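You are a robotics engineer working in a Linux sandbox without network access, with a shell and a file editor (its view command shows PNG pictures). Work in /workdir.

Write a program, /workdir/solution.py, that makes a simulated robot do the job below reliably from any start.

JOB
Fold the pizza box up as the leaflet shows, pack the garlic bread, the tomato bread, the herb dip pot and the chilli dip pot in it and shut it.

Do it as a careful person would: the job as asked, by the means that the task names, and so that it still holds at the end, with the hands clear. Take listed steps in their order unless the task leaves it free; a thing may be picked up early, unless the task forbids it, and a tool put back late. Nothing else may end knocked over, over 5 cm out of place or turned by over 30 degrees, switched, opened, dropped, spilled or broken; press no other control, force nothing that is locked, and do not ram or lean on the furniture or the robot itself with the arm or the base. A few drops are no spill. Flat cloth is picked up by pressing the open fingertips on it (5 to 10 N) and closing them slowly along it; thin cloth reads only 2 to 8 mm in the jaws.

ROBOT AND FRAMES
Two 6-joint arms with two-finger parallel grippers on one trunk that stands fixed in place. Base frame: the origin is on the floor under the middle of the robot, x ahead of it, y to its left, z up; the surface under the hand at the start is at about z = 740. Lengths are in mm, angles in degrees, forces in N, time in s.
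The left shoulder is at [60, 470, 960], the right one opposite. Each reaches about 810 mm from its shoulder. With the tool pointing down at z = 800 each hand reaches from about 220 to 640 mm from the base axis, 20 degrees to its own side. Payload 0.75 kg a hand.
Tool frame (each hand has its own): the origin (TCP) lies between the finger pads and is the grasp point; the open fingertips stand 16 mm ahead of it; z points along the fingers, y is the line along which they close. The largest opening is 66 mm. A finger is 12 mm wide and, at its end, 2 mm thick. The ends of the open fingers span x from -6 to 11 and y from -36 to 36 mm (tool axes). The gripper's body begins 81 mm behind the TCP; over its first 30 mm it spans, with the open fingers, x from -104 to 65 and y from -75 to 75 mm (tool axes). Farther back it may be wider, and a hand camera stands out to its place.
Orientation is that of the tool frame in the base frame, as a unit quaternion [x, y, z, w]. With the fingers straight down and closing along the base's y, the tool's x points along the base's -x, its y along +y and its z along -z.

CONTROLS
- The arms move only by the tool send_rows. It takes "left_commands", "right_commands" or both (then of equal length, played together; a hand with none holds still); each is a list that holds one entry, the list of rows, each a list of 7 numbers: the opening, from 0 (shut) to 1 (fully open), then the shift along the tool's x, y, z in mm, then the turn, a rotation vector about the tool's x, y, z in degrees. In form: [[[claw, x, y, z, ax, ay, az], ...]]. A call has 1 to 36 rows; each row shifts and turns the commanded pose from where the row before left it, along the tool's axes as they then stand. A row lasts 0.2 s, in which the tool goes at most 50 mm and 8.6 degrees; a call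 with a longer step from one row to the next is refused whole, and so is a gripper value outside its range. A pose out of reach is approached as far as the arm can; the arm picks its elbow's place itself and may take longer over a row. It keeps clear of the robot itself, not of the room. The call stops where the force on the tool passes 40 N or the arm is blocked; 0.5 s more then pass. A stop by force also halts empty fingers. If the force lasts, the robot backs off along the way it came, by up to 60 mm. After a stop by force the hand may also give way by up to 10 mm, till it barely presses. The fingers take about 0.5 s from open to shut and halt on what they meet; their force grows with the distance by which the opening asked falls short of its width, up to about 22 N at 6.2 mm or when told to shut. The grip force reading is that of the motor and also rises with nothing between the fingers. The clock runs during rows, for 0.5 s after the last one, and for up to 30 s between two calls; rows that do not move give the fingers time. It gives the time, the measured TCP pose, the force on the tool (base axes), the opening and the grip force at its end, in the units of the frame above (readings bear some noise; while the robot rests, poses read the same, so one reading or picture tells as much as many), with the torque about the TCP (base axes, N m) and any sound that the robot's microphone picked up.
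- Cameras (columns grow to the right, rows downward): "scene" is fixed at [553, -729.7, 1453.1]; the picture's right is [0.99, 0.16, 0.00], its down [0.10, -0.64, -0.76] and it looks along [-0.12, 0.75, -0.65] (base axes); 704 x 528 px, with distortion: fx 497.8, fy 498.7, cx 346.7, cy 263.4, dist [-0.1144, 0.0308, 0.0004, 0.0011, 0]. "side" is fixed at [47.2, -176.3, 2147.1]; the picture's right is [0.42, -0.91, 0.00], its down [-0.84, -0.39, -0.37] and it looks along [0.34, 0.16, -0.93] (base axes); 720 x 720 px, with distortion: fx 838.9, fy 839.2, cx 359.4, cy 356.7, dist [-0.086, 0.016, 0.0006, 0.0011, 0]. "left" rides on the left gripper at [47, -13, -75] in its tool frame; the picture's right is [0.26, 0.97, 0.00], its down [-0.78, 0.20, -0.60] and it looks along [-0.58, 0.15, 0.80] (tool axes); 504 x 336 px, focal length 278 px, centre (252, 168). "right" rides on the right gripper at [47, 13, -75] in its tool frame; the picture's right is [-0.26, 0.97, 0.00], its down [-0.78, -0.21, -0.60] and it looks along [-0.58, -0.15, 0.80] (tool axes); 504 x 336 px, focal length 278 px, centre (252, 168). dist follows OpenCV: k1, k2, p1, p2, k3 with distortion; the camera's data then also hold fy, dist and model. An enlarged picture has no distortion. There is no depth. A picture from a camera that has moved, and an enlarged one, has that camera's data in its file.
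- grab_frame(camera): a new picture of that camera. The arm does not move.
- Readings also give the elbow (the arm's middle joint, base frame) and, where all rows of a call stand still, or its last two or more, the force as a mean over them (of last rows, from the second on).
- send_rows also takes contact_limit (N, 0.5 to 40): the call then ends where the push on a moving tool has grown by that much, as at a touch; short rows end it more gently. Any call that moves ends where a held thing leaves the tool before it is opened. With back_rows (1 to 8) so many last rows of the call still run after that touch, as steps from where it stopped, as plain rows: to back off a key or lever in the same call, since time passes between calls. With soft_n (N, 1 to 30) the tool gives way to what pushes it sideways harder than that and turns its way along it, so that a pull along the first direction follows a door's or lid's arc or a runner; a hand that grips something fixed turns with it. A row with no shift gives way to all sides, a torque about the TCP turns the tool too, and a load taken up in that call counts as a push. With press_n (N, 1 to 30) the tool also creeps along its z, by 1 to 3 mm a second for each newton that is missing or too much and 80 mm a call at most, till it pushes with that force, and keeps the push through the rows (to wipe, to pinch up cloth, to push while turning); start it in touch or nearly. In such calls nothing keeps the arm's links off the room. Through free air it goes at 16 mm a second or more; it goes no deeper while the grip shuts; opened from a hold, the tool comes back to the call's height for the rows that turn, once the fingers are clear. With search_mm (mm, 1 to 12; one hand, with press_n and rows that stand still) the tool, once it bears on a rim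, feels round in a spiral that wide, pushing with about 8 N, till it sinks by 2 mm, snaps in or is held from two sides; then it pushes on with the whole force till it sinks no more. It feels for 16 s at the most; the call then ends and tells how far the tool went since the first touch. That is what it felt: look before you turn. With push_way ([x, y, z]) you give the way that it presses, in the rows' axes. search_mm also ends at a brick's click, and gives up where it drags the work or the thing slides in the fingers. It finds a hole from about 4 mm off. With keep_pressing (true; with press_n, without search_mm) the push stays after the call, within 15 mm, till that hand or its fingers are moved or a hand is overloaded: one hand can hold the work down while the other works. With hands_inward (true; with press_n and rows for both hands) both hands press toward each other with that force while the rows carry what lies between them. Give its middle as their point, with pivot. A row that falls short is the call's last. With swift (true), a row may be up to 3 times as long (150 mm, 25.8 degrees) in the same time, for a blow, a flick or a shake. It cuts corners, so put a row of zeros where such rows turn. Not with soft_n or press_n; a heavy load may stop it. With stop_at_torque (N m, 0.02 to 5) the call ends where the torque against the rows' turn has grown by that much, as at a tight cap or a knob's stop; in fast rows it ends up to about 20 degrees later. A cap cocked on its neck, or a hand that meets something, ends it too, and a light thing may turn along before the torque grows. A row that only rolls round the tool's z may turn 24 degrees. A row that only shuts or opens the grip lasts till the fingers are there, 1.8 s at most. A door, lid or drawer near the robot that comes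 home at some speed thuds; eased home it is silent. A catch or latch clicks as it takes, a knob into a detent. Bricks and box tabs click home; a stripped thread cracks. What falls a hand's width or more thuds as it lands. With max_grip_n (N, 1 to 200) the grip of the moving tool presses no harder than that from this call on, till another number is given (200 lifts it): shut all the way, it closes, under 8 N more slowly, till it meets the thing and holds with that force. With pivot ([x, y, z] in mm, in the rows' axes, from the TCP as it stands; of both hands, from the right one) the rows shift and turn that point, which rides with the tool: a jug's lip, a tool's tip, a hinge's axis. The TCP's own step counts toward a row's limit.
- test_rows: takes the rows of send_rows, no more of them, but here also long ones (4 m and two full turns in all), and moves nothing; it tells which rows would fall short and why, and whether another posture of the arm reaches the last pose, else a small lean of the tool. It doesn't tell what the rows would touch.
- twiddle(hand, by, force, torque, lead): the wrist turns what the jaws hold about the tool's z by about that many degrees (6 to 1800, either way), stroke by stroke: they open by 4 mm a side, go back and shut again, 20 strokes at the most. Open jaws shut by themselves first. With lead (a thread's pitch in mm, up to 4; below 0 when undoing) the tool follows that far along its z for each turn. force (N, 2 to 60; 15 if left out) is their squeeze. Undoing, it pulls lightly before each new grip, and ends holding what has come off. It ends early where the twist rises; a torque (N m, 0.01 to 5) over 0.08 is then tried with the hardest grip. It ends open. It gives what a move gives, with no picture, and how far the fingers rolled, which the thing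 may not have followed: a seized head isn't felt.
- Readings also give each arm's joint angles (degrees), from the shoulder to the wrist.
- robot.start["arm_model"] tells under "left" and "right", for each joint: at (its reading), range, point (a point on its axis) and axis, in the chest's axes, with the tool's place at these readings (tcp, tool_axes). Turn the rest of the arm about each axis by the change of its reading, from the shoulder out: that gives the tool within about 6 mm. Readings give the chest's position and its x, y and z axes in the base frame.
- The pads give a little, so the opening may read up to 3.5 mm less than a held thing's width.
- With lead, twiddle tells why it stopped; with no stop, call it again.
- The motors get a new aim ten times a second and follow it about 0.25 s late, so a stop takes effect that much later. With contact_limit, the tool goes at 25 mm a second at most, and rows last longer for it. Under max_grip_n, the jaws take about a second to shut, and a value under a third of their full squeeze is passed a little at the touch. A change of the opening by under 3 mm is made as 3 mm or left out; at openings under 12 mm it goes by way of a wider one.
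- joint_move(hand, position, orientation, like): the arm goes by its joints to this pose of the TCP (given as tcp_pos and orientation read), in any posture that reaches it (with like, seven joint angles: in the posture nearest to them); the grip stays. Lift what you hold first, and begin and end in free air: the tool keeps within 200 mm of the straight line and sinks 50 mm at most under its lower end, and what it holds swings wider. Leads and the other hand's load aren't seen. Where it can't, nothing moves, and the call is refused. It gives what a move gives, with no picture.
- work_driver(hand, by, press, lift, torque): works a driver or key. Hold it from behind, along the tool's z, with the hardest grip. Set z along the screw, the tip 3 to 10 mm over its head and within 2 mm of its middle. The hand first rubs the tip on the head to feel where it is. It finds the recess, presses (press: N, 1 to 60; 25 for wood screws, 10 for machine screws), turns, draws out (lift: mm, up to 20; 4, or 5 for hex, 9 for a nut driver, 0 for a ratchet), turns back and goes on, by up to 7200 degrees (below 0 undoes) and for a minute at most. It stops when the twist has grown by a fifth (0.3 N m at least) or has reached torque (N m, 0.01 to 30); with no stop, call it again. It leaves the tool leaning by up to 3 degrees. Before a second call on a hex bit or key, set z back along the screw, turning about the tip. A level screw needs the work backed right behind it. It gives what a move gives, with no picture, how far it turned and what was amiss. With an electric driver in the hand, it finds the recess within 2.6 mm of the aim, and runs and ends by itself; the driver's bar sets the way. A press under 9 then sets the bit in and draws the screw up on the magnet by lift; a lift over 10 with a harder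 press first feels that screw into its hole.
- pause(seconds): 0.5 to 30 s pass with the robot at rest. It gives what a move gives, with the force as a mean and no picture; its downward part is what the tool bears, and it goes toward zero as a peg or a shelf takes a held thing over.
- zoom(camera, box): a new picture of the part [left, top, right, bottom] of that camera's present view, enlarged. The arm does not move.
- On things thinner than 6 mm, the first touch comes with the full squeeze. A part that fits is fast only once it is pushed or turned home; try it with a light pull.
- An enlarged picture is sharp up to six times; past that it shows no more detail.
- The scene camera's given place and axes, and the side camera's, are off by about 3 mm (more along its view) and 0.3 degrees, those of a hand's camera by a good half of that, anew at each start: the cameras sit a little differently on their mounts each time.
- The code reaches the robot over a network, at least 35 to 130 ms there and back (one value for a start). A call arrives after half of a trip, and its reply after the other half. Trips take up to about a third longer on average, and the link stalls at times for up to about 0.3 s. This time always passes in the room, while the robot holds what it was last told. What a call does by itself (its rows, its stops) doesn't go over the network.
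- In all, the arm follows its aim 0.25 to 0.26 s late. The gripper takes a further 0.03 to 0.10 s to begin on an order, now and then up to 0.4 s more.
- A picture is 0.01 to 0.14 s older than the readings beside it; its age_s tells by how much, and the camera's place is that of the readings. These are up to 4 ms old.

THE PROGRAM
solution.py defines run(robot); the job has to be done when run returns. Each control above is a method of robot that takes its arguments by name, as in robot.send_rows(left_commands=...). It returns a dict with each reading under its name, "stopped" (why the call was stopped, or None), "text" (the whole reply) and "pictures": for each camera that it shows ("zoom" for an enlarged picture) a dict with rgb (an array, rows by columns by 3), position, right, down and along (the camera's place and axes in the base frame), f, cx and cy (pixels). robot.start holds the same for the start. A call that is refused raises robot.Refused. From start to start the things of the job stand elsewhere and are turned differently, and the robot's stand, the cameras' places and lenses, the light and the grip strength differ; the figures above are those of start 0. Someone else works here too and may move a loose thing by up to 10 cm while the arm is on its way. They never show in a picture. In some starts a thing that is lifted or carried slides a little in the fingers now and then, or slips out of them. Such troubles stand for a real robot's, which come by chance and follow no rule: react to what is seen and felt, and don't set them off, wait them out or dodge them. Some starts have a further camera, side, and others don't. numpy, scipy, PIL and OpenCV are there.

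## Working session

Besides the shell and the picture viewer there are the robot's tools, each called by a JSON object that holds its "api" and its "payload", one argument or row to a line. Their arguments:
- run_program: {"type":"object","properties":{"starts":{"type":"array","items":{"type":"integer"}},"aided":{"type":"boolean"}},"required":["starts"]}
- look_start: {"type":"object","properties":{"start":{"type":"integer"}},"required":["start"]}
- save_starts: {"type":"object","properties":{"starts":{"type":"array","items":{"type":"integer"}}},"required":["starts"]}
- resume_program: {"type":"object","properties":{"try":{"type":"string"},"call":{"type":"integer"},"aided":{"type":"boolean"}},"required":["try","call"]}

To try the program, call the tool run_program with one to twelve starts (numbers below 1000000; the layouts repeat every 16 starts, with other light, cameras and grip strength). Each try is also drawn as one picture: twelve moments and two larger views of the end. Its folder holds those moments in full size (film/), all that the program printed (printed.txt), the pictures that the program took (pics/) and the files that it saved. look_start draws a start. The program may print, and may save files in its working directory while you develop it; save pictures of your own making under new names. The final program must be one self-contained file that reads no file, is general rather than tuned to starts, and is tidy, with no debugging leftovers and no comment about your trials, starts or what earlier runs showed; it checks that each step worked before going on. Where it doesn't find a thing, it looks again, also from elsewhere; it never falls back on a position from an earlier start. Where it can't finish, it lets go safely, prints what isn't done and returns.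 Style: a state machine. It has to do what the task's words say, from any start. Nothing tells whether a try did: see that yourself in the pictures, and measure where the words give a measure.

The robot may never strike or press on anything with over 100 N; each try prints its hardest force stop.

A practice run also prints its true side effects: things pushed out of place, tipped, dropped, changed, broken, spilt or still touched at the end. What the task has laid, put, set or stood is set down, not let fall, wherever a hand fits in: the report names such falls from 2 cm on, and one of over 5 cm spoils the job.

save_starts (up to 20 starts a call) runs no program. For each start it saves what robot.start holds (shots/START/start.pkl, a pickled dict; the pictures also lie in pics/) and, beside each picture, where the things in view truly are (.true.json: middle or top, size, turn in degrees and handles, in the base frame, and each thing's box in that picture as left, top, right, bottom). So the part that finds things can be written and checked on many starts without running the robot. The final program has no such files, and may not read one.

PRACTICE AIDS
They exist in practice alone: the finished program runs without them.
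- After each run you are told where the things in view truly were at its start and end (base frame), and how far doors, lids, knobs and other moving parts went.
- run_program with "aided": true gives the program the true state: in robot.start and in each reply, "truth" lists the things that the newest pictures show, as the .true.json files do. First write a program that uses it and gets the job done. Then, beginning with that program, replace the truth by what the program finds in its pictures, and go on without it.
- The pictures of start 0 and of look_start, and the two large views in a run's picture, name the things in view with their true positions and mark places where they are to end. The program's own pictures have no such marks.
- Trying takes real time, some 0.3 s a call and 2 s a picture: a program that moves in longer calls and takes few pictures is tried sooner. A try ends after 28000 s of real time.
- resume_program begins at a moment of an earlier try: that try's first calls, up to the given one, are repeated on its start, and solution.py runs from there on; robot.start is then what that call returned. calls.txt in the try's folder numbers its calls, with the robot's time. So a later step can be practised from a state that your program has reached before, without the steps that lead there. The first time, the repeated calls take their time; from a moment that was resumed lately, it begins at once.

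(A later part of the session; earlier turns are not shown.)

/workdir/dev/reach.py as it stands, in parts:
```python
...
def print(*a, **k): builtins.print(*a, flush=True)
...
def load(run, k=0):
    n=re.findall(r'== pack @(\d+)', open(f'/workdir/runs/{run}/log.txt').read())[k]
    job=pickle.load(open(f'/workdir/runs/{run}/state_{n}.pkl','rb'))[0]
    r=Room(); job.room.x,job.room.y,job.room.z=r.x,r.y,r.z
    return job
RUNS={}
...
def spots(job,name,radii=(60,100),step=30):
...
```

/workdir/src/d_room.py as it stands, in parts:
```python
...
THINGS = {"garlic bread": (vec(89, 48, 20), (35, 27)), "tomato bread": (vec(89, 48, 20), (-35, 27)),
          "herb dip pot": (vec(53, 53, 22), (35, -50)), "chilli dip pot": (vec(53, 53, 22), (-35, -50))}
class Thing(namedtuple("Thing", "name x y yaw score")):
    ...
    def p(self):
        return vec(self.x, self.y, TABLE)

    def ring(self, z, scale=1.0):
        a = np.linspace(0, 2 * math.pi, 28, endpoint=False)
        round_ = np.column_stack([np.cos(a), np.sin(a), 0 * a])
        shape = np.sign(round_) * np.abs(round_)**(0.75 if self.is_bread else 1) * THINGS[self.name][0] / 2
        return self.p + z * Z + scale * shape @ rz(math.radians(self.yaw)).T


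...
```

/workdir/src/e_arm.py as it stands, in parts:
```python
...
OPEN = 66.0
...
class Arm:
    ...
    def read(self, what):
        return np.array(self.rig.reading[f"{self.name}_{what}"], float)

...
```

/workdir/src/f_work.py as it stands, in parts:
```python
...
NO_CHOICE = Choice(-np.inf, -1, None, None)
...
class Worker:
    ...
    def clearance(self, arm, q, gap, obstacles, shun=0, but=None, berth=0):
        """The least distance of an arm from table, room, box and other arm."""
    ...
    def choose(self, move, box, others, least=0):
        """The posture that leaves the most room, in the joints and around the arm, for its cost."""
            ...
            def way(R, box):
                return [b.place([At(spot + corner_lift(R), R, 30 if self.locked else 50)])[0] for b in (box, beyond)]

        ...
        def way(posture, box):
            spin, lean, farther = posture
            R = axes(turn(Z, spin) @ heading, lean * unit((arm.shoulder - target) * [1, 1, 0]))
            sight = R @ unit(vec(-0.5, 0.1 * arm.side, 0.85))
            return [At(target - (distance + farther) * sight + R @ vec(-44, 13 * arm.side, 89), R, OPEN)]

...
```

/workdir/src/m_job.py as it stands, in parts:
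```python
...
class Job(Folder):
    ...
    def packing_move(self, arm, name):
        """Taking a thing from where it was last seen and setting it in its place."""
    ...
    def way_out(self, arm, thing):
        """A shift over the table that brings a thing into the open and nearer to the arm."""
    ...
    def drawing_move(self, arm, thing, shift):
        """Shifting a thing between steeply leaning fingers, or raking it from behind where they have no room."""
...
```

View /workdir/runs/147_start5042/film.png

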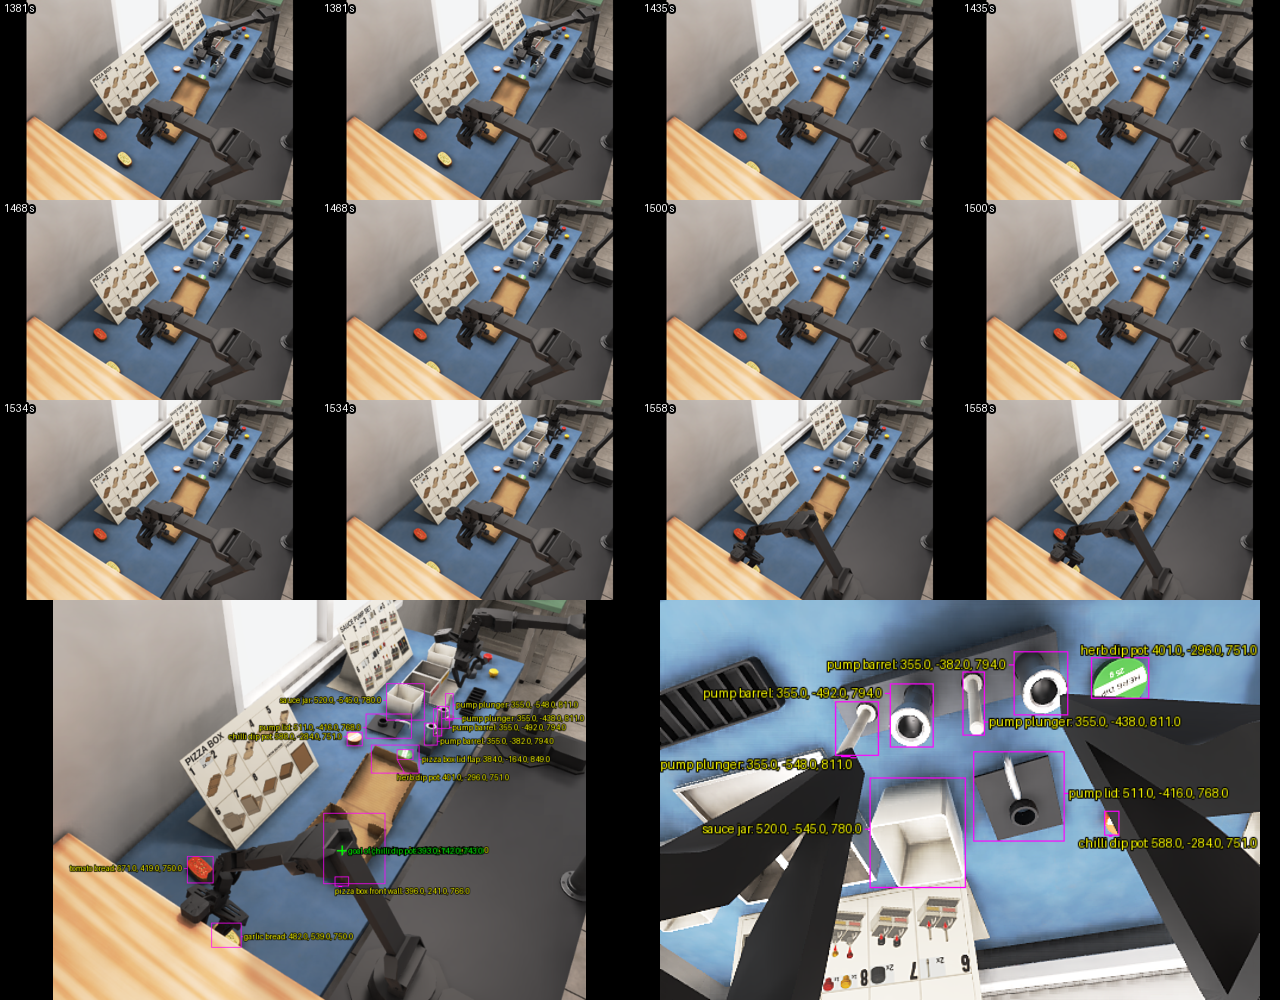

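```bash
cd /workdir && cat src/f_work.py
```

```text
# ------------------------------------------------- planning, looking and holding

# A move that one arm may make in several postures. `options` lists (cost, posture), `way(posture, box)`
# gives its stations in the room, and the balls from index `shun` on have to keep clear of the box.
Move = namedtuple("Move", "arm options way shun but", defaults=(FINGERS, None))
Choice = namedtuple("Choice", "score room posture balls")
Hold = namedtuple("Hold", "hand spot gap force options")
NO_CHOICE = Choice(-np.inf, -1, None, None)
TOUCHING = len(RADII) - 1
# The share of the way by which dragged card stays behind the fingers.
SLIP = 0.12
# The least that the jaws read with both layers of the front wall between them.
DOUBLE_WALL = 7


def across(out, leans=(0, 8, 16, 24, 32)):
    """Postures that close along `out`, with the wrist leaning to either side."""
    return [(0.6 * abs(lean), turn(out, lean) @ axes(s * cross(out, Z)))
            for s in (1, -1) for lean in sorted({*leans, *(-x for x in leans)})]


def from_behind(tilts):
    """Postures that lean over the lid, and toward the near wall by one of the tilts."""
    return [(0.3 * tilt, turn(Y, -tilt) @ axes(-Y, -lean * Y)) for lean in (25, 32, 39) for tilt in tilts]


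def on_box(arm, options, way, shun=FINGERS):
    """A move whose stations are given in the box's frame."""
    return Move(arm, options, lambda posture, box: box.place(way(posture)), shun)


def corner_lift(R):
    """How much higher than its lowest corner the middle of a leaning fingertip is."""
    return 5.5 * abs(R[2, 0]) * Z


HOLDS = {
    "lid's end": Hold("right", vec(0, -300, 3), 50, 20, [(0.3 * lean + 6 * (s > 0), axes(s * Y, -lean * Y))
                                                         for s in (1, -1) for lean in (10, 20, 30)]),
    "front": Hold("left", vec(0, 170, 3), 50, 20, [(0, axes(s * Y, 15 * Y)) for s in (1, -1)]),
    "floor from behind": Hold("right", vec(0, -55, 2), 12, 18, from_behind((0, 10, 20))),
    "floor between the walls": Hold("right", vec(0, -55, 2), 12, 18, from_behind((0, 10))),
    "floor from the front": Hold("left", vec(0, -60, 3.5), 0, 20, [(c, turn(X, -38) @ R) for c, R in across(Y, (0, 8))]),
    "floor between the things": Hold("left", vec(0, -25, 3.5), 0, 24, [(0, turn(X, -20) @ R) for _, R in across(Y, (0, 8))]),
    "lid": Hold("left", vec(0, -155, 0), 10, 18, [(0.3 * abs(lean - 40), axes(-Y, lean * Y)) for lean in (35, 40, 45)]),
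}


def as_held(box, hold):
    return box.folded({"back wall": 0, "lid": 0}) if hold == "lid" else box


class Worker:
    """What the robot knows of box and room, and the moves that all steps of the job share."""

    def __init__(self, robot):
        self.rig = Rig(robot)
        self.left, self.right = self.rig.arms
        self.scene = View(robot.start["pictures"]["scene"])
        self.room = Room()
        self.box = None
        self.unsure = {}
        self.tries = Counter()
        self.holding = None
        self.locked = self.just_found = False

    def other(self, arm):
        return self.right if arm is self.left else self.left

    def go(self, arm, *way, **options):
        arm.move(*self.box.place(way), **options)

    # Planning

    def other_balls(self, arm):
        other = self.other(arm)
        return other.balls(other.aim, other.gap)

    def clearance(self, arm, q, gap, obstacles, shun=0, but=None, berth=0):
        """The least distance of an arm from table, room, box and other arm."""
        balls, (surface, others) = arm.balls(q, gap), obstacles
        least = min(self.room.clearance(balls, RADII, but), (balls[:, 2] - RADII - TABLE)[FINGERS:].min())
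        if surface is not None:
            least = min(least, (cdist(balls[shun:], surface).min(1) - RADII[shun:]).min() - berth)
        if others is not None:
            least = min(least, (cdist(balls, others) - RADII - RADII[:, None]).min())
        return least

    def choose(self, move, box, others, least=0):
        """The posture that leaves the most room, in the joints and around the arm, for its cost."""
        best, obstacles = NO_CHOICE, (box and box.surface(), others)
        for cost, posture in sorted(move.options, key=lambda option: option[0]):
            q, room = None, 22
            for station in move.way(posture, box):
                if room <= max(best.score + cost, least):
                    break
                q = move.arm.solve(station.p, station.R, q, rounds=2)
                if q is None:
                    room = least
                    break
                lead = q if station.push is None else q + give_way(move.arm.shoulder, q, station.push)
                room = min(room, np.degrees(min((lead - LOW).min(), (HIGH - lead).min(), min(q[4], lead[4]) - 0.09, 0.8 * (q[2] - 0.4))))
                gap = OPEN if station.gap is None else station.gap
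                room = min(room, self.clearance(move.arm, q, gap, obstacles, move.shun, move.but, station.berth) + 3,
                           move.arm.off_the_trunk(lead, gap))
            if room > max(best.score + cost, least):
                best = Choice(room - cost, room, posture, move.arm.balls(q, gap))
        return best

    def posture_for(self, move, margin=3):
        """The posture for a move that is due now. If need be, it uses up some of the margins."""
        for least in range(0, -margin - 1, -3):
            choice = self.choose(move, self.box, self.other_balls(move.arm), least)
            if choice is not NO_CHOICE:
                DEBUG(*(["   posture", move.arm.name, round(choice.room), round(choice.room - choice.score)] if choice.room < 12 else []))
                return choice.posture
        raise Trouble(f"the {move.arm.name} arm has no room for its move")

    def swing(self, arm, goal, lowest=85):
        """Goes up, across and down to a station in the room, high enough to clear everything."""
        if not arm.push.any() and arm.is_astray():
            DEBUG("   astray", arm.name, arm.pose()[0] - arm.aimed()[0])
            arm.resync()
        obstacles, best = (self.box and self.box.surface(), self.other_balls(arm)), (np.inf, None, None)
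        gap = arm.gap if goal.gap is None else goal.gap
        widths = [gap] if goal.gap is not None else [0, arm.width()]
        for via, height in product(range(3), range(lowest, 300, 45)):
            ends = [self.above(arm, *arm.aimed(), height, arm.aim), self.above(arm, goal.p, goal.R, height, None)]
            if ends[0] is None or ends[1] is None:
                continue
            detours = [], [self.home_joints(arm)], [q - vec(0, 0.35, 0, 0, 0, 0) for _, q in ends]
            stops = [ends[0][1], *detours[via], ends[1][1]]
            way = stops[:1] + [q for a, b in zip(stops, stops[1:]) for q, _, _ in arm.sweep(a, b, gap, 1.3)]
            rooms = vec(*(min(arm.pose_at(q)[0][2] - TABLE - 25, *(self.clearance(arm, q, w, obstacles) for w in widths))
                          for q in way))
            steps = np.arange(len(way))
            lack = (np.minimum(np.minimum(rooms[0] + 3 * steps, rooms[-1] + 3 * steps[::-1]), 14) - rooms).max()
            if lack < best[0]:
                best = (lack, ends[0][0], stops)
            if lack < 1:
                break
        lack, top, stops = best
        DEBUG(*(["   swing", arm.name, "lacks", lack] if lack > 4 else []))
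        if lack > 17:
            raise Trouble(f"the {arm.name} arm has no free way to {np.round(goal.p)}")
        path = arm.line([At(top, push=NO_PUSH)])
        for a, b in zip([path[-1][0], *stops[1:]], stops[1:]):
            path += arm.sweep(a, b, gap)
        arm.trim = np.zeros(6)
        self.rig.play({arm: path + arm.line([At(goal.p)], start=path[-1])})

    @staticmethod
    def above(arm, p, R, height, like):
        """A place that the arm can reach at that height, over p if it can, and its joints there."""
        p = vec(p[0], p[1], max(p[2], TABLE + height))
        for back in range(0, 61, 12):
            place = p + back * unit((arm.shoulder - p) * [1, 1, 0])
            q = arm.solve(place, R, like)
            if q is not None and (q[2] > 0.35 or like is not None):
                return place, q
        return None

    @staticmethod
    def home_joints(arm):
        return arm.solve(vec(310, 440 * arm.side, TABLE + 260), axes(X))

    def is_parked(self, arm):
        return np.abs(arm.aim - self.home_joints(arm)).max() < 0.05

    def park(self, arm):
        if not self.is_parked(arm):
            self.swing(arm, At(*arm.pose_at(self.home_joints(arm)), OPEN), 130)

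    def arrange(self, moves, inset, hold=None):
        """Moves the box, if need be, to where the moves can be made, `inset` from the table's edge or more."""
        def rate(box):
            choices = [self.choose(self.hold_move(hold), box, None)] if hold else []
            for move in moves:
                if not any(choice is NO_CHOICE for choice in choices):
                    beside = hold and move.arm.name != HOLDS[hold].hand
                    choices.append(self.choose(move, as_held(box, hold), choices[0].balls if beside else None))
            spare = np.clip(self.room.clearance(box.surface()), 0, 40)
            return (min(spare / 2, *(min(c.room, c.score / 2 + 2) for c in choices)),
                    math.sqrt(spare) + sum(math.sqrt(14 * np.clip(c.room, 0, 14)) - 0.3 * (c.room - c.score) for c in choices))

        nearest = self.room.edge + inset
        for attempt in range(3):
            here = self.box
            room, score = rate(here) if here.origin[0] > nearest - 6 and abs(here.yaw) < 7 else (-1, -np.inf)
            if room > (5 if attempt == 0 else 2):
                return
            places = [here.at(x, y, 0) for x in max(nearest + 4, 375) + vec(0, 12, 25, 45) for y in range(50, 250, 15)]
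            rated = [(rate(box)[1] - 0.02 * np.linalg.norm(box.origin - here.origin), box)
                     for box in places if self.can_slide(box)]
            gain, goal = max(rated + [(score + 3, here)], key=lambda pair: pair[0])
            if gain == -np.inf:
                raise NoRoom("there is no place for the box that suits the next move")
            if goal is here:
                return
            self.slide_box(goal)

    def can_slide(self, goal):
        """Whether the box, on its way there, keeps clear of what else is on the table."""
        rooms = [self.room.clearance(Box(self.box.state + t * (goal.state - self.box.state)).surface())
                 for t in (0, 0.33, 0.67, 1)]
        return min(rooms[1:3]) > min(rooms[0] - 2, 5) and rooms[3] > 8

    def slide_box(self, goal):
        """Takes the locked box along by its front wall. Before that it is dragged, by both hands if it has to turn."""
        DEBUG("slide", self.box.state[:3], "to", goal.state[:3])
        spots = {self.left: vec(0, 93, 27) if self.locked else vec(0, 30, CARD)}
        if not self.locked and abs(self.box.yaw - goal.yaw) > 4:
            spots[self.right] = vec(0, -250, CARD)
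        self.release()
        self.park(self.right)
        ways, beyond = {}, Box(goal.state + (0 if self.locked else SLIP) * (goal.state - self.box.state))
        for arm, spot in spots.items():
            def way(R, box):
                return [b.place([At(spot + corner_lift(R), R, 30 if self.locked else 50)])[0] for b in (box, beyond)]

            R = self.hover(Move(arm, across(Y) if self.locked else across(X) + across(Y), way))
            ways[arm] = start, end = way(R, self.box)
            if self.locked:
                arm.move(start)
                self.pinch(arm, "the front wall", DOUBLE_WALL)
            else:
                arm.move(At(start.p + 6 * Z), start._replace(step=3), At(push=-10 * Z))
        rows = 6 + int(max(np.linalg.norm(end.p - start.p) for start, end in ways.values()) / 7)
        self.rig.play({arm: arm.line([At(end.p, end.R, push=arm.push + (2 if self.locked else 5) * unit(end.p - start.p),
                                         rows=rows), At(rows=2)]) for arm, (start, end) in ways.items()})
        self.box = self.box.at(*goal.state[:3])
        if self.locked:
            # A pinch works the inner wall up a little, and a push takes it down again.
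            self.left.move(At(push=-15 * Z, rows=3), At(rows=2))
        for arm, (start, _) in ways.items():
            arm.leave(start.gap)
        self.park(self.right)
        self.inspect(self.left, 25)

    # Looking

    def look(self, arm, leeway=4):
        """Brings the box up to date from a picture of a hand's camera."""
        seen = track([arm.view()], self.box, leeway, self.unsure, self.locked)
        DEBUG_LOOK(self, arm, seen, leeway)
        if seen.count / max(seen.share, 0.01) < 15 and leeway < 10:
            return
        trusted, self.just_found = self.just_found and leeway < 10, False
        if seen.share >= 0.6:
            self.box, self.unsure = seen.box, {}
        elif not trusted:
            raise Trouble("the box does not look as expected")

    def face(self, arm, target, heading, distance=290):
        """Brings a hand's camera to look down at a place in the room, along a level heading if it can."""
        def way(posture, box):
            spin, lean, farther = posture
            R = axes(turn(Z, spin) @ heading, lean * unit((arm.shoulder - target) * [1, 1, 0]))
            sight = R @ unit(vec(-0.5, 0.1 * arm.side, 0.85))
            return [At(target - (distance + farther) * sight + R @ vec(-44, 13 * arm.side, 89), R, OPEN)]

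        move = Move(arm, [(abs(spin) / 5 + lean / 3 + farther / 10, (spin, lean, farther)) for lean in (0, 15, 30)
                          for spin in (0, 25, -25, 50, -50, 90, -90) for farther in (0, 60, 120)], way, 0)
        self.swing(arm, way(self.posture_for(move), self.box)[0])

    def inspect(self, arm, leeway=10, target=None):
        """Looks at the box from its own end of the table."""
        target = target or ((0, 80, 10) if arm is self.left else (0, -240, 10))
        self.face(arm, self.box.P(*target), -arm.side * self.box.V, 290 if arm is self.left else 320)
        self.look(arm, leeway)

    def scene_view(self):
        view = self.rig.view("scene")
        view.doubt = vec(3, 3, 3)
        return view.placed(self.scene.p, self.scene.R)

    def find_box_again(self):
        """Looks for the box with both hands and the scene camera, doubting the creases last worked on."""
        self.park(self.left)
        self.park(self.right)
        views = [self.scene_view()]
        for arm, v in ((self.left, 40), (self.right, -150)):
            self.face(arm, self.box.P(0, v, 0), -arm.side * self.box.V, 400)
            views.append(arm.view())
            self.park(arm)
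        doubted = {name: (angle, max(spread, 15)) for name, (angle, spread) in self.unsure.items()}
        seen = track(views, self.box, 25, doubted, self.locked)
        if seen.share < 0.8:
            doubted = {**{name: (self.box[name], 15) for name in NAMES if self.box[name]}, **doubted}
            seen = max(seen, track(views, search_near(views, seen.box), 20, doubted, self.locked), key=lambda s: s.count)
        DEBUG_LOOK(self, None, seen, 25, views)
        self.box, self.unsure, self.just_found = seen.box, {}, seen.share > 0.8

    # Holding and getting ready

    def pinch(self, arm, what, least=0.8, **options):
        arm.grip(0, max_grip_n=200, **options)
        DEBUG("   pinch", what, arm.width())
        if arm.width() < least:
            raise Trouble(f"the {arm.name} hand has missed {what}")

    def hold_move(self, name):
        hold = HOLDS[name]
        return on_box(getattr(self.rig, hold.hand), hold.options, lambda R: [
            At(hold.spot + corner_lift(R) + up * Z, R, hold.gap) for up in (70, 0)])

    def hold(self, name):
        """Has one hand press a part of the box on the table."""
        self.release()
        move = self.hold_move(name)
        over, down = move.way(self.posture_for(move), self.box)
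        self.swing(move.arm, over)
        self.holding = name
        move.arm.move(At(down.p + 5 * Z), down._replace(step=3), At(push=-HOLDS[name].force * Z))
        if name == "lid":
            self.box, self.unsure["base"] = as_held(self.box, name), (6, 8)

    def release(self):
        if self.holding:
            name, self.holding = self.holding, None
            if name == "lid":
                self.box = self.box.folded({"base": 0})
                self.unsure.pop("base", None)
                self.unsure.update({"back wall": (15, 12), "lid": (-2, 6)})
            getattr(self.rig, HOLDS[name].hand).leave(up=75)

    def hover(self, move, up=60):
        """Chooses a posture, goes over the move's first station and looks. Returns the posture."""
        posture = self.posture_for(move)
        first = move.way(posture, self.box)[0]
        self.swing(move.arm, first._replace(p=first.p + up * Z, gap=OPEN))
        self.look(move.arm, 10 if self.unsure else 4)
        first = move.way(posture, self.box)[0]
        move.arm.move(At(first.p + up * Z, first.R, first.gap))
        return posture

    def prepare(self, move, hold=None, inset=95, also=(), up=60):
        """Gets box and other hand ready for a move, and hovers over its first station."""
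        self.arrange([move, *also], inset, hold)
        held = hold and hold == self.holding and self.other(move.arm).push.any()
        if not held or self.choose(move, self.box, self.other_balls(move.arm)).room < 8:
            self.release()
            self.park(move.arm if hold else self.other(move.arm))
            if hold:
                self.hold(hold)
        return self.hover(move, up)

    def back_off(self):
        """After trouble: lets go of the box and draws both hands clear."""
        for arm in self.rig.arms:
            p, R = arm.aimed()
            if not self.is_parked(arm):
                arm.let_go(16)
                clear = self.above(arm, p - 45 * R[:, 2], R, 0, arm.aim)
                if clear:
                    arm.move(At(clear[0]), step=10)
        self.release()
```

```bash
cd /workdir && cat src/d_room.py && cat dev/reach.py
```

```text
# ------------------------------------------------------ the things to be packed

# Length, width and height, and the place in the box.
THINGS = {"garlic bread": (vec(89, 48, 20), (35, 27)), "tomato bread": (vec(89, 48, 20), (-35, 27)),
          "herb dip pot": (vec(53, 53, 22), (35, -50)), "chilli dip pot": (vec(53, 53, 22), (-35, -50))}


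class Thing(namedtuple("Thing", "name x y yaw score")):
    """A bread or a pot where it was seen. A bread's length lies along `yaw`."""

    @property
    def is_bread(self):
        return "bread" in self.name

    @property
    def p(self):
        return vec(self.x, self.y, TABLE)

    def ring(self, z, scale=1.0):
        a = np.linspace(0, 2 * math.pi, 28, endpoint=False)
        round_ = np.column_stack([np.cos(a), np.sin(a), 0 * a])
        shape = np.sign(round_) * np.abs(round_)**(0.75 if self.is_bread else 1) * THINGS[self.name][0] / 2
        return self.p + z * Z + scale * shape @ rz(math.radians(self.yaw)).T


def strange(view, box):
    """Up to 1 where a picture shows something that is neither table nor card, -1 on those, 0 on the robot."""
    chroma = np.log((view.smooth[..., ::2] + 8) / (view.smooth[..., 1:2] + 8))
    coloured = np.maximum(view.card, (chroma < -0.12).all(-1))
    pale = np.clip((view.smooth.min(-1) - 130) / 60, 0, 1)
    result = np.maximum(coloured, 0.7 * pale) * (1 - view.table) - view.table
    on_box = cv2.dilate(view.mask(box.polygons()), np.ones((5, 5))) > 0
    if (on_box & (view.card > 0.5)).sum() > 200:
        plain = on_box & (view.card > 0.5)
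        off = chroma - np.median(chroma[plain], 0)
        deeper, other = off @ [0.8, -0.6], off @ [0.6, 0.8]
        lit = view.light > np.median(view.light[plain]) - 0.25
        odd = np.maximum(np.maximum(np.abs(other) / 0.09, -deeper / 0.18), deeper / np.where(lit, 0.16, 0.4))
        result = np.where(on_box, np.clip(3 * (odd - 1), -1, 1) * (1 - view.table) * (1 - view.hidden), result)
    return result.astype(np.float32)


def search_thing(views, box, name, around, reach, taken):
    """The best match for a thing's shape within `reach` of a place, other than the things `taken`."""
    mm, n = 3.0, int(reach / 3) + 24
    corner, shape = around[:2] - n * mm, (2 * n + 1, 2 * n + 1)
    maps = [strange(view, box) for view in views]
    tops = np.array([view.from_above(m, corner, shape, mm, TABLE + 20) for view, m in zip(views, maps)])
    evidence = (tops.sum(0) / np.maximum(np.abs(tops).sum(0), 0.7)).astype(np.float32)
    places = corner + mm * np.indices(shape).transpose(1, 2, 0)
    allowed = np.linalg.norm(places - around[:2], axis=-1) <= reach
    for other in taken:
        allowed &= np.linalg.norm(places - other.p[:2], axis=-1) > 42
    best = Thing(name, *around[:2], 0, -1)
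    for yaw in range(0, 180, 10) if best.is_bread else [0]:
        inner = np.zeros((47, 47), np.uint8)
        cv2.fillPoly(inner, [np.round(Thing(name, 0, 0, yaw, 0).ring(0)[:, 1::-1] / mm + 23).astype(np.int32)], 1)
        rim = cv2.dilate(inner, cv2.getStructuringElement(cv2.MORPH_ELLIPSE, (11, 11))) - inner
        kernel = (inner / inner.sum() - rim / rim.sum()).astype(np.float32) / 2
        score = np.where(allowed, cv2.filter2D(evidence, -1, kernel, borderType=cv2.BORDER_CONSTANT), -1)
        at = np.unravel_index(np.argmax(score), shape)
        if score[at] > best.score:
            best = Thing(name, *places[at], yaw, score[at])

    def covered(x):
        thing, total = best._replace(x=x[0], y=x[1], yaw=x[2]), 0
        body = np.r_[thing.ring(THINGS[name][0][2], 0.97), thing.ring(2, 0.97 if thing.is_bread else 0.82)]
        for view, m in zip(views, maps):
            if view.depth(body).min() > 20:
                mask = np.zeros(m.shape, np.uint8)
                cv2.fillConvexPoly(mask, cv2.convexHull(((view.project(body) - 0.5) * 16).astype(np.int32)), 1, shift=4)
                total += m[mask > 0].sum()
        return total - 0.5 * ((x - best[1:4])**2).sum()

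    return Thing(name, *climb(covered, vec(*best[1:4]), [X, Y, 2 * Z][:2 + best.is_bread], 4, 0.5), best.score)


def redness(views, thing):
    """How much more red than green the top of a thing looks."""
    values = []
    for view in views:
        q = view.project(np.concatenate([thing.ring(20, scale) for scale in (0.3, 0.55, 0.8)]))
        red, green = (sample(view.smooth[..., c], q) + 8 for c in (0, 1))
        values += np.log(red / green)[(sample(view.hidden, q, 0, 1) == 0) & (sample(view.table, q) < 0.5)].tolist()
    return np.mean(values) if values else 0.0


def search_things(views, box):
    """Finds four things on the table. The longer two are the breads, and colour tells the rest."""
    names, spots = list(THINGS), []
    for _ in names:
        spots.append(max((search_thing(views, box, name, vec(500, y), 330, spots) for name in names[::2] for y in (330, -160)),
                         key=lambda thing: thing.score))
    matches = sorted(([search_thing(views, box, name, spot.p, 20, []) for name in names[::2]] for spot in spots),
                     key=lambda match: match[1].score - match[0].score)
    found = [thing for kind in (0, 1) for thing in sorted((match[kind] for match in matches[2 * kind:2 * kind + 2]),
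                                                          key=lambda thing: redness(views, thing))]
    return [thing._replace(name=name) for name, thing in zip(names, found)]


# ------------------------------------------------------------------ the room

class Room:
    """What stands in the hands' way. A place is free once the table has been seen through it."""

    CORNER, SHAPE, CELL = vec(100, -700, TABLE), (80, 140, 42), 10.0

    def __init__(self):
        self.x, self.y, self.z = self.CORNER[:, None, None, None] + self.CELL * np.indices(self.SHAPE)
        self.free = np.zeros(self.SHAPE, bool)
        self.blue = np.zeros(self.SHAPE[:2], bool)
        self.things = {}
        self.edge = None
        self.set_solid((self.x > 590 + 0.35 * (self.z - TABLE)) | (self.y < -340) & (self.z < TABLE + 160))

    def set_solid(self, solid):
        """Only at the back of the table does anything stand as high as the hands travel."""
        solid = solid & ((self.z < TABLE + 160) | (self.x > 570))
        robot = (self.x < 195) & (self.z < 865)
        outside, inside = (distance_transform_edt(part) * self.CELL for part in (~(solid | robot), solid | robot))
        self.distance = np.where(outside > 0, outside - self.CELL / 2, self.CELL / 2 - inside)

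    def carve(self, view, box):
        through = cv2.erode(np.maximum(view.table, view.card * view.mask(box.polygons())), np.ones((3, 3)))
        self.blue |= view.from_above(view.table, self.CORNER, self.SHAPE[:2], self.CELL, TABLE) > 0.9
        for k, z in enumerate(self.z[0, 0]):
            if z < view.p[2] - 30:
                self.free[..., k] |= view.from_above(through, self.CORNER, self.SHAPE[:2], self.CELL, z) > 0.9

    def build(self):
        """What is not free and stands on the table is solid. It may lean away from the robot."""
        rows = self.blue.sum(0) > 8
        self.edge = np.percentile(self.x[self.blue.argmax(0), 0, 0][rows], 25) - self.CELL / 2
        floor = ~self.free[..., 0] & (self.x[..., 0] > self.edge + 25)
        for thing in self.things.values():
            floor &= np.hypot(self.x[..., 0] - thing.x, self.y[..., 0] - thing.y) > THINGS[thing.name][0][0] / 2 + 28
        solid = np.zeros(self.SHAPE, bool)
        solid[..., 0] = cv2.morphologyEx(floor.astype(np.uint8), cv2.MORPH_OPEN, np.ones((3, 3)))
        for k in range(1, self.SHAPE[2]):
            solid[..., k] = ~self.free[..., k] & (solid[..., k - 1] | np.roll(solid[..., k - 1], k % 2, 0))
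        self.set_solid(solid)

    def distances(self, P):
        return map_coordinates(self.distance, ((P - self.CORNER) / self.CELL).T, order=1, mode="nearest")

    def is_solid(self, p):
        return self.distances(p[None])[0] < 0

    def clearance(self, P, radii=0.0, but=None):
        """The least distance of some balls from what stands in the room, but for one of the things."""
        least = (self.distances(P) - radii).min()
        for thing in self.things.values():
            if thing.name != but and np.abs(P - thing.p).max(1).min() < 130:
                least = min(least, (cdist(P, thing.ring(12, 0.8)).min(1) - radii).min() - 8)
        return least


"""coverage of the packing move over displaced things"""
import sys, os, glob, time, re
os.makedirs('/tmp/dry', exist_ok=True); os.chdir('/tmp/dry')
__name__ = 'devmod'
for f in sorted(glob.glob('/workdir/src/*.py')) + ['/workdir/dev/dev.py']: exec(compile(open(f).read(), f, 'exec'))
def print(*a, **k): builtins.print(*a, flush=True)
_reg()
def load(run, k=0):
    n=re.findall(r'== pack @(\d+)', open(f'/workdir/runs/{run}/log.txt').read())[k]
    job=pickle.load(open(f'/workdir/runs/{run}/state_{n}.pkl','rb'))[0]
    r=Room(); job.room.x,job.room.y,job.room.z=r.x,r.y,r.z
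    return job
RUNS={}
for r in sorted(glob.glob('/workdir/runs/13[136]_start*'))+sorted(glob.glob('/workdir/runs/142_start*')):
    if '== pack' in open(r+'/log.txt').read(): RUNS[int(r.split('start')[1])%16]=r.split('/')[-1]
def spots(job,name,radii=(60,100),step=30):
    t0=job.room.things[name]
    for r in radii:
        for a in range(0,360,step):
            t=t0._replace(x=t0.x+r*cos(a),y=t0.y+r*sin(a))
            ring=t.ring(10)
            if job.room.clearance(ring,0,name)<10 or ring[:,0].min()<job.room.edge+5: continue
            if cdist(ring,job.box.surface()).min()<15 or (job.box.first_hit(t.p+1000*Z,ring)[0]>=0).any(): continue
            yield t
```

```bash
cd /workdir && grep -A3 draw_out runs/145_start5042/log.txt runs/146_start5042/log.txt | cut -c1-160; ls dev exp; cat dev/chk.py | head -40
```

```text
runs/145_start5042/log.txt:== draw_out @663 t=1464 real=47
runs/145_start5042/log.txt-   posture left 1 24
runs/145_start5042/log.txt-   w 40.9
runs/145_start5042/log.txt-   w 37.0
--
runs/145_start5042/log.txt:== draw_out @702 t=1537 real=87
runs/145_start5042/log.txt-   posture left 3 8
runs/145_start5042/log.txt-   w 40.8
runs/145_start5042/log.txt-   w 39.3
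--
runs/145_start5042/log.txt:== draw_out @780 t=1696 real=180
runs/145_start5042/log.txt-   posture right 2 11
runs/145_start5042/log.txt-   w 51.4
runs/145_start5042/log.txt-   w 51.4
--
runs/146_start5042/log.txt:== draw_out @759 t=1663 real=168
runs/146_start5042/log.txt-   posture right 2 14
runs/146_start5042/log.txt-   w 50.9
runs/146_start5042/log.txt-   w 50.9
dev:
__pycache__
base.py
bluemap.py
body.py
cardmap.py
cast.py
cast2.py
cast3.py
casts.py
casts2.py
chk.py
dev.py
dry.py
dryall.sh
fitk.py
flat.py
grid.py
holdstats.py
kin.py
last.sh
lay.py
lib.py
lockfix.py
lockfix2.py
log.sh
looks.py
mos.py
off.py
ortho.py
pressstats.py
prystats.py
reach.py
regress.py
rethings.py
retrack.py
series.py
sub.py
thingview.py
vis.py
wb2.py
wbstats.py
why.py
why2.py
z.sh

exp:
e1.py
e10.py
e11.py
e12.py
e13.py
e14.py
e15.py
e16.py
e17.py
e18.py
e19.py
e2.py
e20.py
e21.py
e22.py
e23.py
e24.py
e25.py
e26.py
e27.py
e28.py
e29.py
e3.py
e30.py
e31.py
e32.py
e33.py
e34.py
e35.py
e36.py
e37.py
e4.py
e40.py
e5.py
e6.py
e7.py
e8.py
e9.py
lib.py
push.py
push2.py
push3.py
x1.py
x2.py
x3.py
x3b.py
x4.py
x5.py
x6.py
x7.py
xlib.py
y1.py
y2.py
z1.py
z2.py
z3.py
z4.py
import sys,re
exec(open('/workdir/dev/vis.py').read())
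def last_looks(run):
    log=open(run+'/log.txt').read(); m=re.search(r'== shut @(\d+)',log)
    if not m: return []
    n0=int(m.group(1)); hand={int(a):b for a,b in re.findall(r'look (\d+) (.) ',log)}; out=[]
    for f in sorted(glob.glob(run+'/look_*.pkl')):
        n=int(f[-8:-4])
        if n>n0: out.append((n,hand.get(n),pickle.load(open(f,'rb'))))
    return out
```

```bash
cd /workdir && cat src/e_arm.py; sed -n 1,164p src/a_geom.py | grep -n "RADII\|def balls\|FINGERS\|BALLS" 
```

```text
# ---------------------------------------------------------------------- arms

OPEN = 66.0
TIP = vec(3, 0, 14)
NO_PUSH = np.zeros(3)
# A station: place, axes, opening, push, the longest step and the fewest rows on the way there,
# and how much more room than usual the hand is to leave the box.
At = namedtuple("At", "p R gap push step rows berth", defaults=(None, None, None, None, None, 1, 0))
FINGER_EDGES = np.array([
    [(7.2, -33.5, 18.53), (-3.77, -33.5, 19.04), Y], [(8.81, 33.5, 14.93), (-1.34, 33.5, 14.91), -Y],
    [(-3.94, -33.6, 16.75), (-9.79, -35, -5.29), Y], [(-1.85, 33.6, 13.43), (-8.19, 35, -6.59), -Y],
    [(5.89, -35.5, 21.54), (11.73, -42, -1.56), X], [(9.28, 34, 13.21), (16.03, 38, -11.88), X]])
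# The hand as balls (place from the fingertips, radius): first the shut fingers, then the body.
HAND_BALLS = np.array([(0, s * y, z, r) for s in (1, -1) for y, z, r in ((2, -4, 5), (4, -20, 9), (7, -42, 15), (9, -68, 22))]
                      + [(2, -55, -104, 24), (2, 0, -104, 25), (2, 55, -104, 24), (47, 0, -100, 27),
                         (-50, 0, -135, 27), (-97, 0, -135, 29), (0, 0, -150, 35), (0, 0, -205, 40)], float)
FINGERS = 8
RADII = np.r_[HAND_BALLS[:, 3], [36] * 5]


class Arm:
    """One arm. Its poses are those of the point midway between the fingertips, as they truly stand."""

    def __init__(self, rig, name):
        self.rig, self.name = rig, name
        self.side = 1 if name == "left" else -1
        self.shoulder = vec(*rig.reading["chest position"]) + rig.reading["arm_model"][name]["point"][1]
        self.error = np.zeros(len(ERROR_SPREAD))
        self.mount = np.zeros(3)
        self.aim = self.lead = self.joints()
        self.sent = self.read_pose()
        self.heading, self.trim = np.zeros(6), np.zeros(6)
        self.gap, self.push = OPEN, NO_PUSH

    def read(self, what):
        return np.array(self.rig.reading[f"{self.name}_{what}"], float)

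    def width(self):
        return float(self.read("gripper_width"))

    def read_pose(self):
        return self.read("tcp_pos"), Rotation.from_quat(self.read("orientation")).as_matrix()

    def joints(self):
        rough = np.radians(np.delete(self.read("joint angles"), 2)) * MIRROR[self.name]
        fine = inverse(self.shoulder, *self.read_pose(), rough)
        return fine if fine is not None and np.abs(fine - rough).max() < 0.02 else rough

    def pose_at(self, q):
        p, R = forward(self.shoulder, q, self.error)
        return p + R @ TIP, R

    def pose(self):
        return self.pose_at(self.joints())

    def aimed(self):
        return self.pose_at(self.aim)

    def balls(self, q, gap, as_read=False):
        """The middles of the balls that stand for hand and forearm."""
        elbow, wrist, tcp, R, _ = links(self.shoulder, q, NO_ERROR if as_read else self.error)
        hand = HAND_BALLS[:, :3] + TIP
        hand[:FINGERS, 1] += np.sign(hand[:FINGERS, 1]) * gap / 2
        return np.r_[tcp + hand @ R.T, wrist + np.outer([0.2, 0.4, 0.6, 0.8, 1], elbow - wrist)]

    def off_the_trunk(self, q, gap):
        """The robot keeps an arm clear of its trunk by the readings, not by where the arm truly is."""
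        balls = self.balls(q, gap, as_read=True)
        return (np.maximum(balls[:, 0] - 180, balls[:, 2] - 835) - RADII).min()

    def solve(self, p, R, like=None, rounds=3):
        """The joint readings at which the fingertips stand at a pose, or None if there are none."""
        offsets = np.radians(self.error[:6])
        q = vec(0, 0, 0, 0, 1, 0) if like is None else like
        tcp, flange = p - R @ TIP, R @ from_rotvec(self.error[18:]).T
        for i in range(rounds):
            tcp = tcp + p - self.pose_at(q)[0] if i else tcp
            q = inverse(self.shoulder, tcp, flange, q + offsets)
            if q is None:
                return None
            q = q - offsets
        return q if np.all(q > LOW + 0.03) and np.all(q < HIGH - 0.03) else None

    def command_for(self, q, push=NO_PUSH):
        """The pose to ask for so that the joints come to q in spite of weight and friction."""
        give = give_way(self.shoulder, q, push)
        lead = q + give
        self.heading = np.where(np.abs(lead - self.lead) > 2e-4, np.sign(lead - self.lead), self.heading)
        self.heading[1:3] = np.where(np.abs(give) > 0.003, np.sign(give), self.heading)[1:3]
        self.aim, self.lead, self.push = q, lead, push
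        sag, friction = sag_and_friction(self.shoulder, q)
        return forward(self.shoulder, lead - sag + friction * self.heading + self.trim)

    def rows_to(self, q, gap, push):
        p, R = self.command_for(q, push)
        p0, R0 = self.sent
        w = rotvec(R0.T @ R)
        n = int(max(np.linalg.norm(p - p0) / 49, np.linalg.norm(w) / 8.5)) + 1
        self.sent, self.gap = (p, R), gap
        return [[float(np.clip(gap / OPEN, 0, 1)), *((R0 @ from_rotvec(w * i / n)).T @ (p - p0) / n).tolist(),
                 *(w / n).tolist()] for i in range(n)]

    def line(self, way, step=25, start=None):
        """Joint readings, openings and pushes along straight lines through a list of stations."""
        (q, gap, push), path = start or (self.aim, self.gap, self.push), []
        p0, R0 = self.pose_at(q)
        for station in way:
            p, R, end_gap, end_push = (old if new is None else new for old, new in zip((p0, R0, gap, push), station))
            w = rotvec(R0.T @ R)
            n = int(max(np.linalg.norm(p - p0) / (station.step or step), np.linalg.norm(w) / 6,
                        np.linalg.norm(end_push - push) / 8, station.rows - 1)) + 1
            for t in np.arange(1, n + 1) / n:
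                q = self.solve(p0 + t * (p - p0), R0 @ from_rotvec(t * w), q)
                if q is None:
                    raise Trouble(f"the {self.name} arm cannot reach {np.round(p)}")
                path.append((q, gap + t * (end_gap - gap), push + t * (end_push - push)))
            p0, R0, gap, push = p, R, end_gap, end_push
        return path

    def sweep(self, start, q, gap, pace=1.0):
        """The same along a straight line in the joints."""
        poses = [self.pose_at(start + t * (q - start)) for t in np.linspace(0, 1, 9)]
        length = sum(max(np.linalg.norm(b[0] - a[0]) / 36, np.linalg.norm(rotvec(a[1].T @ b[1])) / 7)
                     for a, b in zip(poses, poses[1:]))
        n = int(length / pace) + 2
        return [(start + t * (q - start), gap, NO_PUSH) for t in np.arange(1, n + 1) / n]

    def move(self, *way, step=25, **options):
        self.rig.play({self: self.line(way, step)}, **options)

    def grip(self, gap, rows=1, **options):
        self.rig.play({self: [(self.aim, gap, self.push)] * rows}, **options)

    def let_go(self, wider):
        """Opens the fingers a little, and only then lifts the limit on their force."""
        self.gap = self.width()
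        self.move(At(gap=min(self.gap + wider, OPEN), push=NO_PUSH, rows=3), At())
        self.grip(self.gap, max_grip_n=200)

    def leave(self, gap=None, up=60):
        """Stops pushing, sets the opening and goes straight up."""
        self.move(At(gap=gap, push=NO_PUSH, rows=3), At(self.aimed()[0] + up * Z))

    def settle(self, within=0.8):
        """Takes out what is left between the aim and the readings. The hand must be free."""
        for _ in range(3):
            miss = self.aim - self.joints()
            if np.linalg.norm(self.pose()[0] - self.aimed()[0]) < within:
                break
            matters = np.abs(miss) > np.radians([0.04, 0.04, 0.06, 0.12, 0.12, 0.5])
            self.heading = np.where(matters, np.sign(miss), self.heading)
            self.trim = np.clip(self.trim + 0.8 * miss * matters, -0.012, 0.012)
            self.grip(self.gap)

    def is_astray(self):
        """Whether a free hand stands somewhere else than it was sent."""
        (p, R), (aim, aimed_axes) = self.pose(), self.aimed()
        return np.linalg.norm(p - aim) > 15 or np.linalg.norm(rotvec(R @ aimed_axes.T)) > 3.5

    def resync(self):
        """After a stop the commanded pose is not known: sets it anew where the hand stands."""
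        self.aim = self.lead = self.joints()
        self.heading, self.trim = np.zeros(6), np.zeros(6)
        self.sent = p, R = self.command_for(self.aim)
        try:
            self.rig.call("joint_move", hand=self.name, position=p.tolist(),
                          orientation=Rotation.from_matrix(R).as_quat().tolist(),
                          like=np.insert(np.degrees(self.aim * MIRROR[self.name]), 2, 0).tolist())
        except self.rig.robot.Refused:
            self.sent = self.read_pose()

    def shot(self):
        """A picture from the hand's camera, with the camera's place in the tool's frame, and the joints."""
        view = self.rig.view(self.name)
        p, R = self.read_pose()
        view.doubt = vec(0.4, 0.4, 1.2)
        return view.placed(R.T @ (view.p - p), R.T @ view.R), self.joints()

    def in_room(self, view, q):
        p, R = forward(self.shoulder, q, self.error)
        return view.placed(p + R @ (view.p + self.mount), R @ view.R)

    def view(self):
        return self.in_room(*self.shot())

    def find_mount(self, views):
        """Measures where the camera sits from the outline of the open fingers in its pictures."""
        mirror = vec(1, self.side, 1)
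        t = np.linspace(0.12, 0.88, 10)[:, None]
        P = np.concatenate([a + t * (b - a) for a, b, _ in FINGER_EDGES]) * mirror
        along = np.repeat([unit(b - a) for a, b, _ in FINGER_EDGES], len(t), 0) * mirror
        out = np.repeat(FINGER_EDGES[:, 2], len(t), 0) * mirror
        bright = np.percentile([v.rgb.max(-1) for v in views], 70, axis=0).astype(np.float32)
        dark = -cv2.GaussianBlur(bright, (0, 0), 0.7)
        view = views[0].placed(np.mean([v.p for v in views], 0), views[0].R)
        x = np.zeros(3)
        for reach in (18, 10, 5, 3):
            q, n = view.placed(view.p + x, view.R).normals(P, along, out)
            offset, found = steepest(*falls(dark, np.zeros(dark.shape), q, n, reach), 15)
            hits = q + offset[:, None] * n
            for _ in range(4):
                r, J = jacobian(lambda x: ((view.placed(view.p + x, view.R).project(P) - hits) * n).sum(1), x)
                w = found / (1 + (4 * r / reach)**2)
                x = x - np.linalg.solve(J.T @ (J * w[:, None]) + 0.05 * np.eye(3), J.T @ (w * r))
        self.mount = x

    def calibrate(self, shots, blank):
        """Fits the arm's build errors to pictures of the flat blank. Returns how many pictures agree."""
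        self.find_mount([view for view, _ in shots])
        for reaches, spread in (((45, 32, 22, 14, 8, 5, 3), (12, 5)), ((20, 12, 6, 3), (8, 2.5)), ((6, 3, 3), (6, 1.5))):
            sightings = []
            for view, q in shots:
                tcp, R = forward(self.shoulder, q, self.error)
                x, information, count = fit_camera(self.in_room(view, q), blank, tcp, reaches, spread)
                if count > 28:
                    doubt = np.linalg.inv(information + 1e-4 * np.eye(6)) + np.diag(np.repeat([0.35, 0.1], 3)**2)
                    weight = np.linalg.cholesky(np.linalg.inv(doubt)).T
                    sightings.append((q, tcp + x[:3], from_rotvec(x[3:]) @ R, weight))
            if not sightings:
                return 0

            def misfit(e):
                poses = [forward(self.shoulder, q, e) for q, *_ in sightings]
                return np.concatenate([weight @ np.r_[p - tcp, rotvec(R @ seen.T)]
                                       for (p, R), (_, tcp, seen, weight) in zip(poses, sightings)] + [e / ERROR_SPREAD])

            fit = least_squares(misfit, self.error, loss="soft_l1", max_nfev=25)
            self.error = fit.x
        misses = np.linalg.norm(fit.fun[:6 * len(sightings)].reshape(-1, 6), axis=1)
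        DEBUG(self.name, "calib", misses, self.error, self.mount)
        return int((misses < 5).sum())


def fit_camera(view, box, about, reaches, spread):
    """Shifts and turns a camera about a point till the box's outline fits its picture.

    Returns the correction, its information matrix and how many edge points fit."""
    x, prior = np.zeros(6), np.diag(1 / np.repeat(spread, 3)**2)
    for reach in reaches:
        seen = view.moved(x, about)
        edges = box.edges(seen)
        offset, found = find_edges(seen, edges, reach)
        found &= edges.outer
        P, n, hits = edges.P[found], edges.n[found], (edges.q + offset[:, None] * edges.n)[found]
        for _ in range(4):
            r, J = jacobian(lambda x: ((view.moved(x, about).project(P) - hits) * n).sum(1), x)
            w = 1 / (1 + (6 * r / reach)**2)**2 / (0.17 * reach)**2
            information = J.T @ (J * w[:, None])
            x = x - np.linalg.solve(information + prior, J.T @ (w * r) + prior @ x)
    return x, information, int((np.abs(r) < 0.8).sum())


class Rig:
    """The robot: its newest readings and its two arms."""

    def __init__(self, robot):
        self.robot, self.reading = robot, robot.start
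        self.clicks = 0
        self.gains = {camera: colour_gain(picture["rgb"]) for camera, picture in robot.start["pictures"].items()}
        self.left, self.right = self.arms = [Arm(self, name) for name in HANDS]

    def call(self, control, **arguments):
        reply = getattr(self.robot, control)(**arguments)
        if "left_tcp_pos" in reply:
            self.reading = reply
        lines = reply["text"].split("\n")
        self.clicks += sum(line.count("click") for line in lines if line.startswith("heard"))
        cut_short = reply.get("stopped") or "".join(line for line in lines if "out of reach" in line)
        if cut_short and control != "joint_move":
            for arm in self.arms:
                arm.gap = arm.gap if arm.gap == 0 else arm.width()
                arm.resync()
            raise Stopped(cut_short)
        return reply

    def view(self, camera):
        return View(self.call("grab_frame", camera=camera)["pictures"][camera], self.gains[camera])

    def wait(self, seconds):
        self.call("pause", seconds=seconds)

    def play(self, paths, **options):
        """Plays joint paths of one arm or both."""
        rows = {arm: [] for arm in paths}
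        for i in range(max(map(len, paths.values()))):
            parts = {arm: arm.rows_to(*path[min(i, len(path) - 1)]) for arm, path in paths.items()}
            for arm, part in parts.items():
                rows[arm] += part + [[part[-1][0]] + [0.0] * 6] * (max(map(len, parts.values())) - len(part))
        for i in range(0, max(map(len, rows.values())), 36):
            self.call("send_rows", **{f"{arm.name}_commands": [r[i:i + 36]] for arm, r in rows.items()}, **options)
```

```bash
cd /workdir && cat > /tmp/cov.py <<'EOF'
exec(open('/workdir/dev/reach.py').read())
import multiprocessing as mp
def one(item):
    lay,run=item; job=load(run); out=[]; n=0
    for name in THINGS:
        t0=job.room.things[name]; arm=job.left if t0.is_bread else job.right
        for t in list(spots(job,name)):
            n+=1
            d=np.linalg.norm((t.p-arm.shoulder)[:2])
            if d<680 and job.room.clearance(t.ring(10),0,name)>45: continue
            job.room.things[name]=t
            mv=job.packing_move(arm,name)
            pick=mv._replace(way=lambda p,b,mv=mv: mv.way(p,b)[2:])
            if job.choose(pick,job.box,None).room<=0:
                m=job.drawing_move(arm,t,job.way_out(arm,t))
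                g=job.choose(m._replace(options=[(0,o[1]) for o in m.options if o[1].gap==OPEN]),job.box,None,-12)
                r=job.choose(m._replace(options=[(0,o[1]) for o in m.options if o[1].gap!=OPEN]),job.box,None,-12)
                out.append((lay,name[:4],round(t.x),round(t.y),round(d),round(g.room) if g is not NO_CHOICE else -99,round(r.room) if r is not NO_CHOICE else -99))
            job.room.things[name]=t0
    return n,out
with mp.Pool(2) as p: res=p.map(one,sorted(RUNS.items()))
N=sum(n for n,_ in res); rows=[r for _,o in res for r in o]
print(N,len(rows))
for m in (0,-3,-6,-9):
    print('margin',m,'uncovered grip only',sum(r[5]<=m for r in rows),'with rake',sum(max(r[5],r[6])<=m for r in rows))
for r in rows:
    if r[5]<=0: print(r)
EOF
nproc; time timeout 560 python3 /tmp/cov.py 2>&1 | tail -60
```

```text
2
Traceback (most recent call last):
  File "/tmp/cov.py", line 21, in <module>
    with mp.Pool(2) as p: res=p.map(one,sorted(RUNS.items()))
                              ~~~~~^^^^^^^^^^^^^^^^^^^^^^^^^^
_pickle.PicklingError: Can't pickle <function one at 0x7f87755d1580>: attribute lookup one on devmod failed
real	0m0.560s
user	0m0.653s
sys	0m0.081s
```

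```bash
cd /workdir && python3 - <<'EOF'
s=open('/tmp/cov.py').read()
s=s.replace("with mp.Pool(2) as p: res=p.map(one,sorted(RUNS.items()))","res=[one(i) for i in sorted(RUNS.items())]")
open('/tmp/cov.py','w').write(s)
EOF
time timeout 570 python3 /tmp/cov.py 2>&1 | tail -60
```

```text
1145 79
margin 0 uncovered grip only 39 with rake 34
margin -3 uncovered grip only 33 with rake 29
margin -6 uncovered grip only 26 with rake 23
margin -9 uncovered grip only 23 with rake 19
(0, 'toma', 666, 329, 622, -9, -99)
(0, 'toma', 716, 342, 668, -6, -99)
(1, 'garl', 328, 526, 274, -3, 1)
(1, 'garl', 298, 534, 246, -11, -6)
(1, 'garl', 268, 526, 215, -3, -3)
(1, 'garl', 384, 524, 329, -1, 7)
(1, 'chil', 732, -134, 751, -9, -99)
(2, 'toma', 678, 518, 620, -1, 4)
(3, 'toma', 640, 536, 584, -2, -2)
(4, 'herb', 471, -408, 416, -3, -10)
(5, 'garl', 457, 532, 402, -9, -5)
(5, 'chil', 796, -252, 767, -99, -99)
(6, 'herb', 754, -158, 761, -99, -99)
(6, 'herb', 741, -108, 771, -99, -99)
(7, 'toma', 664, 525, 607, -3, -2)
(7, 'toma', 634, 533, 578, -9, -1)
(7, 'toma', 604, 525, 547, -1, 7)
(7, 'toma', 721, 523, 663, -1, -99)
(8, 'toma', 707, 530, 650, -9, -99)
(8, 'toma', 604, 530, 547, -7, -7)
(8, 'chil', 790, -244, 764, -99, -99)
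(8, 'chil', 777, -194, 768, -99, -99)
(11, 'toma', 675, 516, 617, -3, 8)
(11, 'chil', 748, -158, 755, -99, -99)
(11, 'chil', 740, -128, 761, -99, -99)
(11, 'chil', 718, -106, 752, -99, -99)
(11, 'chil', 658, -106, 700, -3, -99)
(11, 'chil', 788, -158, 792, -99, -99)
(11, 'chil', 688, -58, 751, -99, -99)
(11, 'chil', 638, -71, 702, -2, -99)
(11, 'chil', 775, -208, 761, -99, -99)
(12, 'chil', 808, -290, 770, -99, -99)
(12, 'chil', 795, -240, 770, -99, -99)
(12, 'chil', 758, -376, 704, -8, -99)
(14, 'toma', 644, 543, 589, -9, -4)
(14, 'toma', 701, 541, 645, -99, -99)
(15, 'herb', 427, -367, 381, -4, -5)
(15, 'chil', 764, -165, 767, -99, -99)
(15, 'chil', 750, -115, 776, -99, -99)
real	0m32.691s
user	0m32.539s
sys	0m0.330s
```

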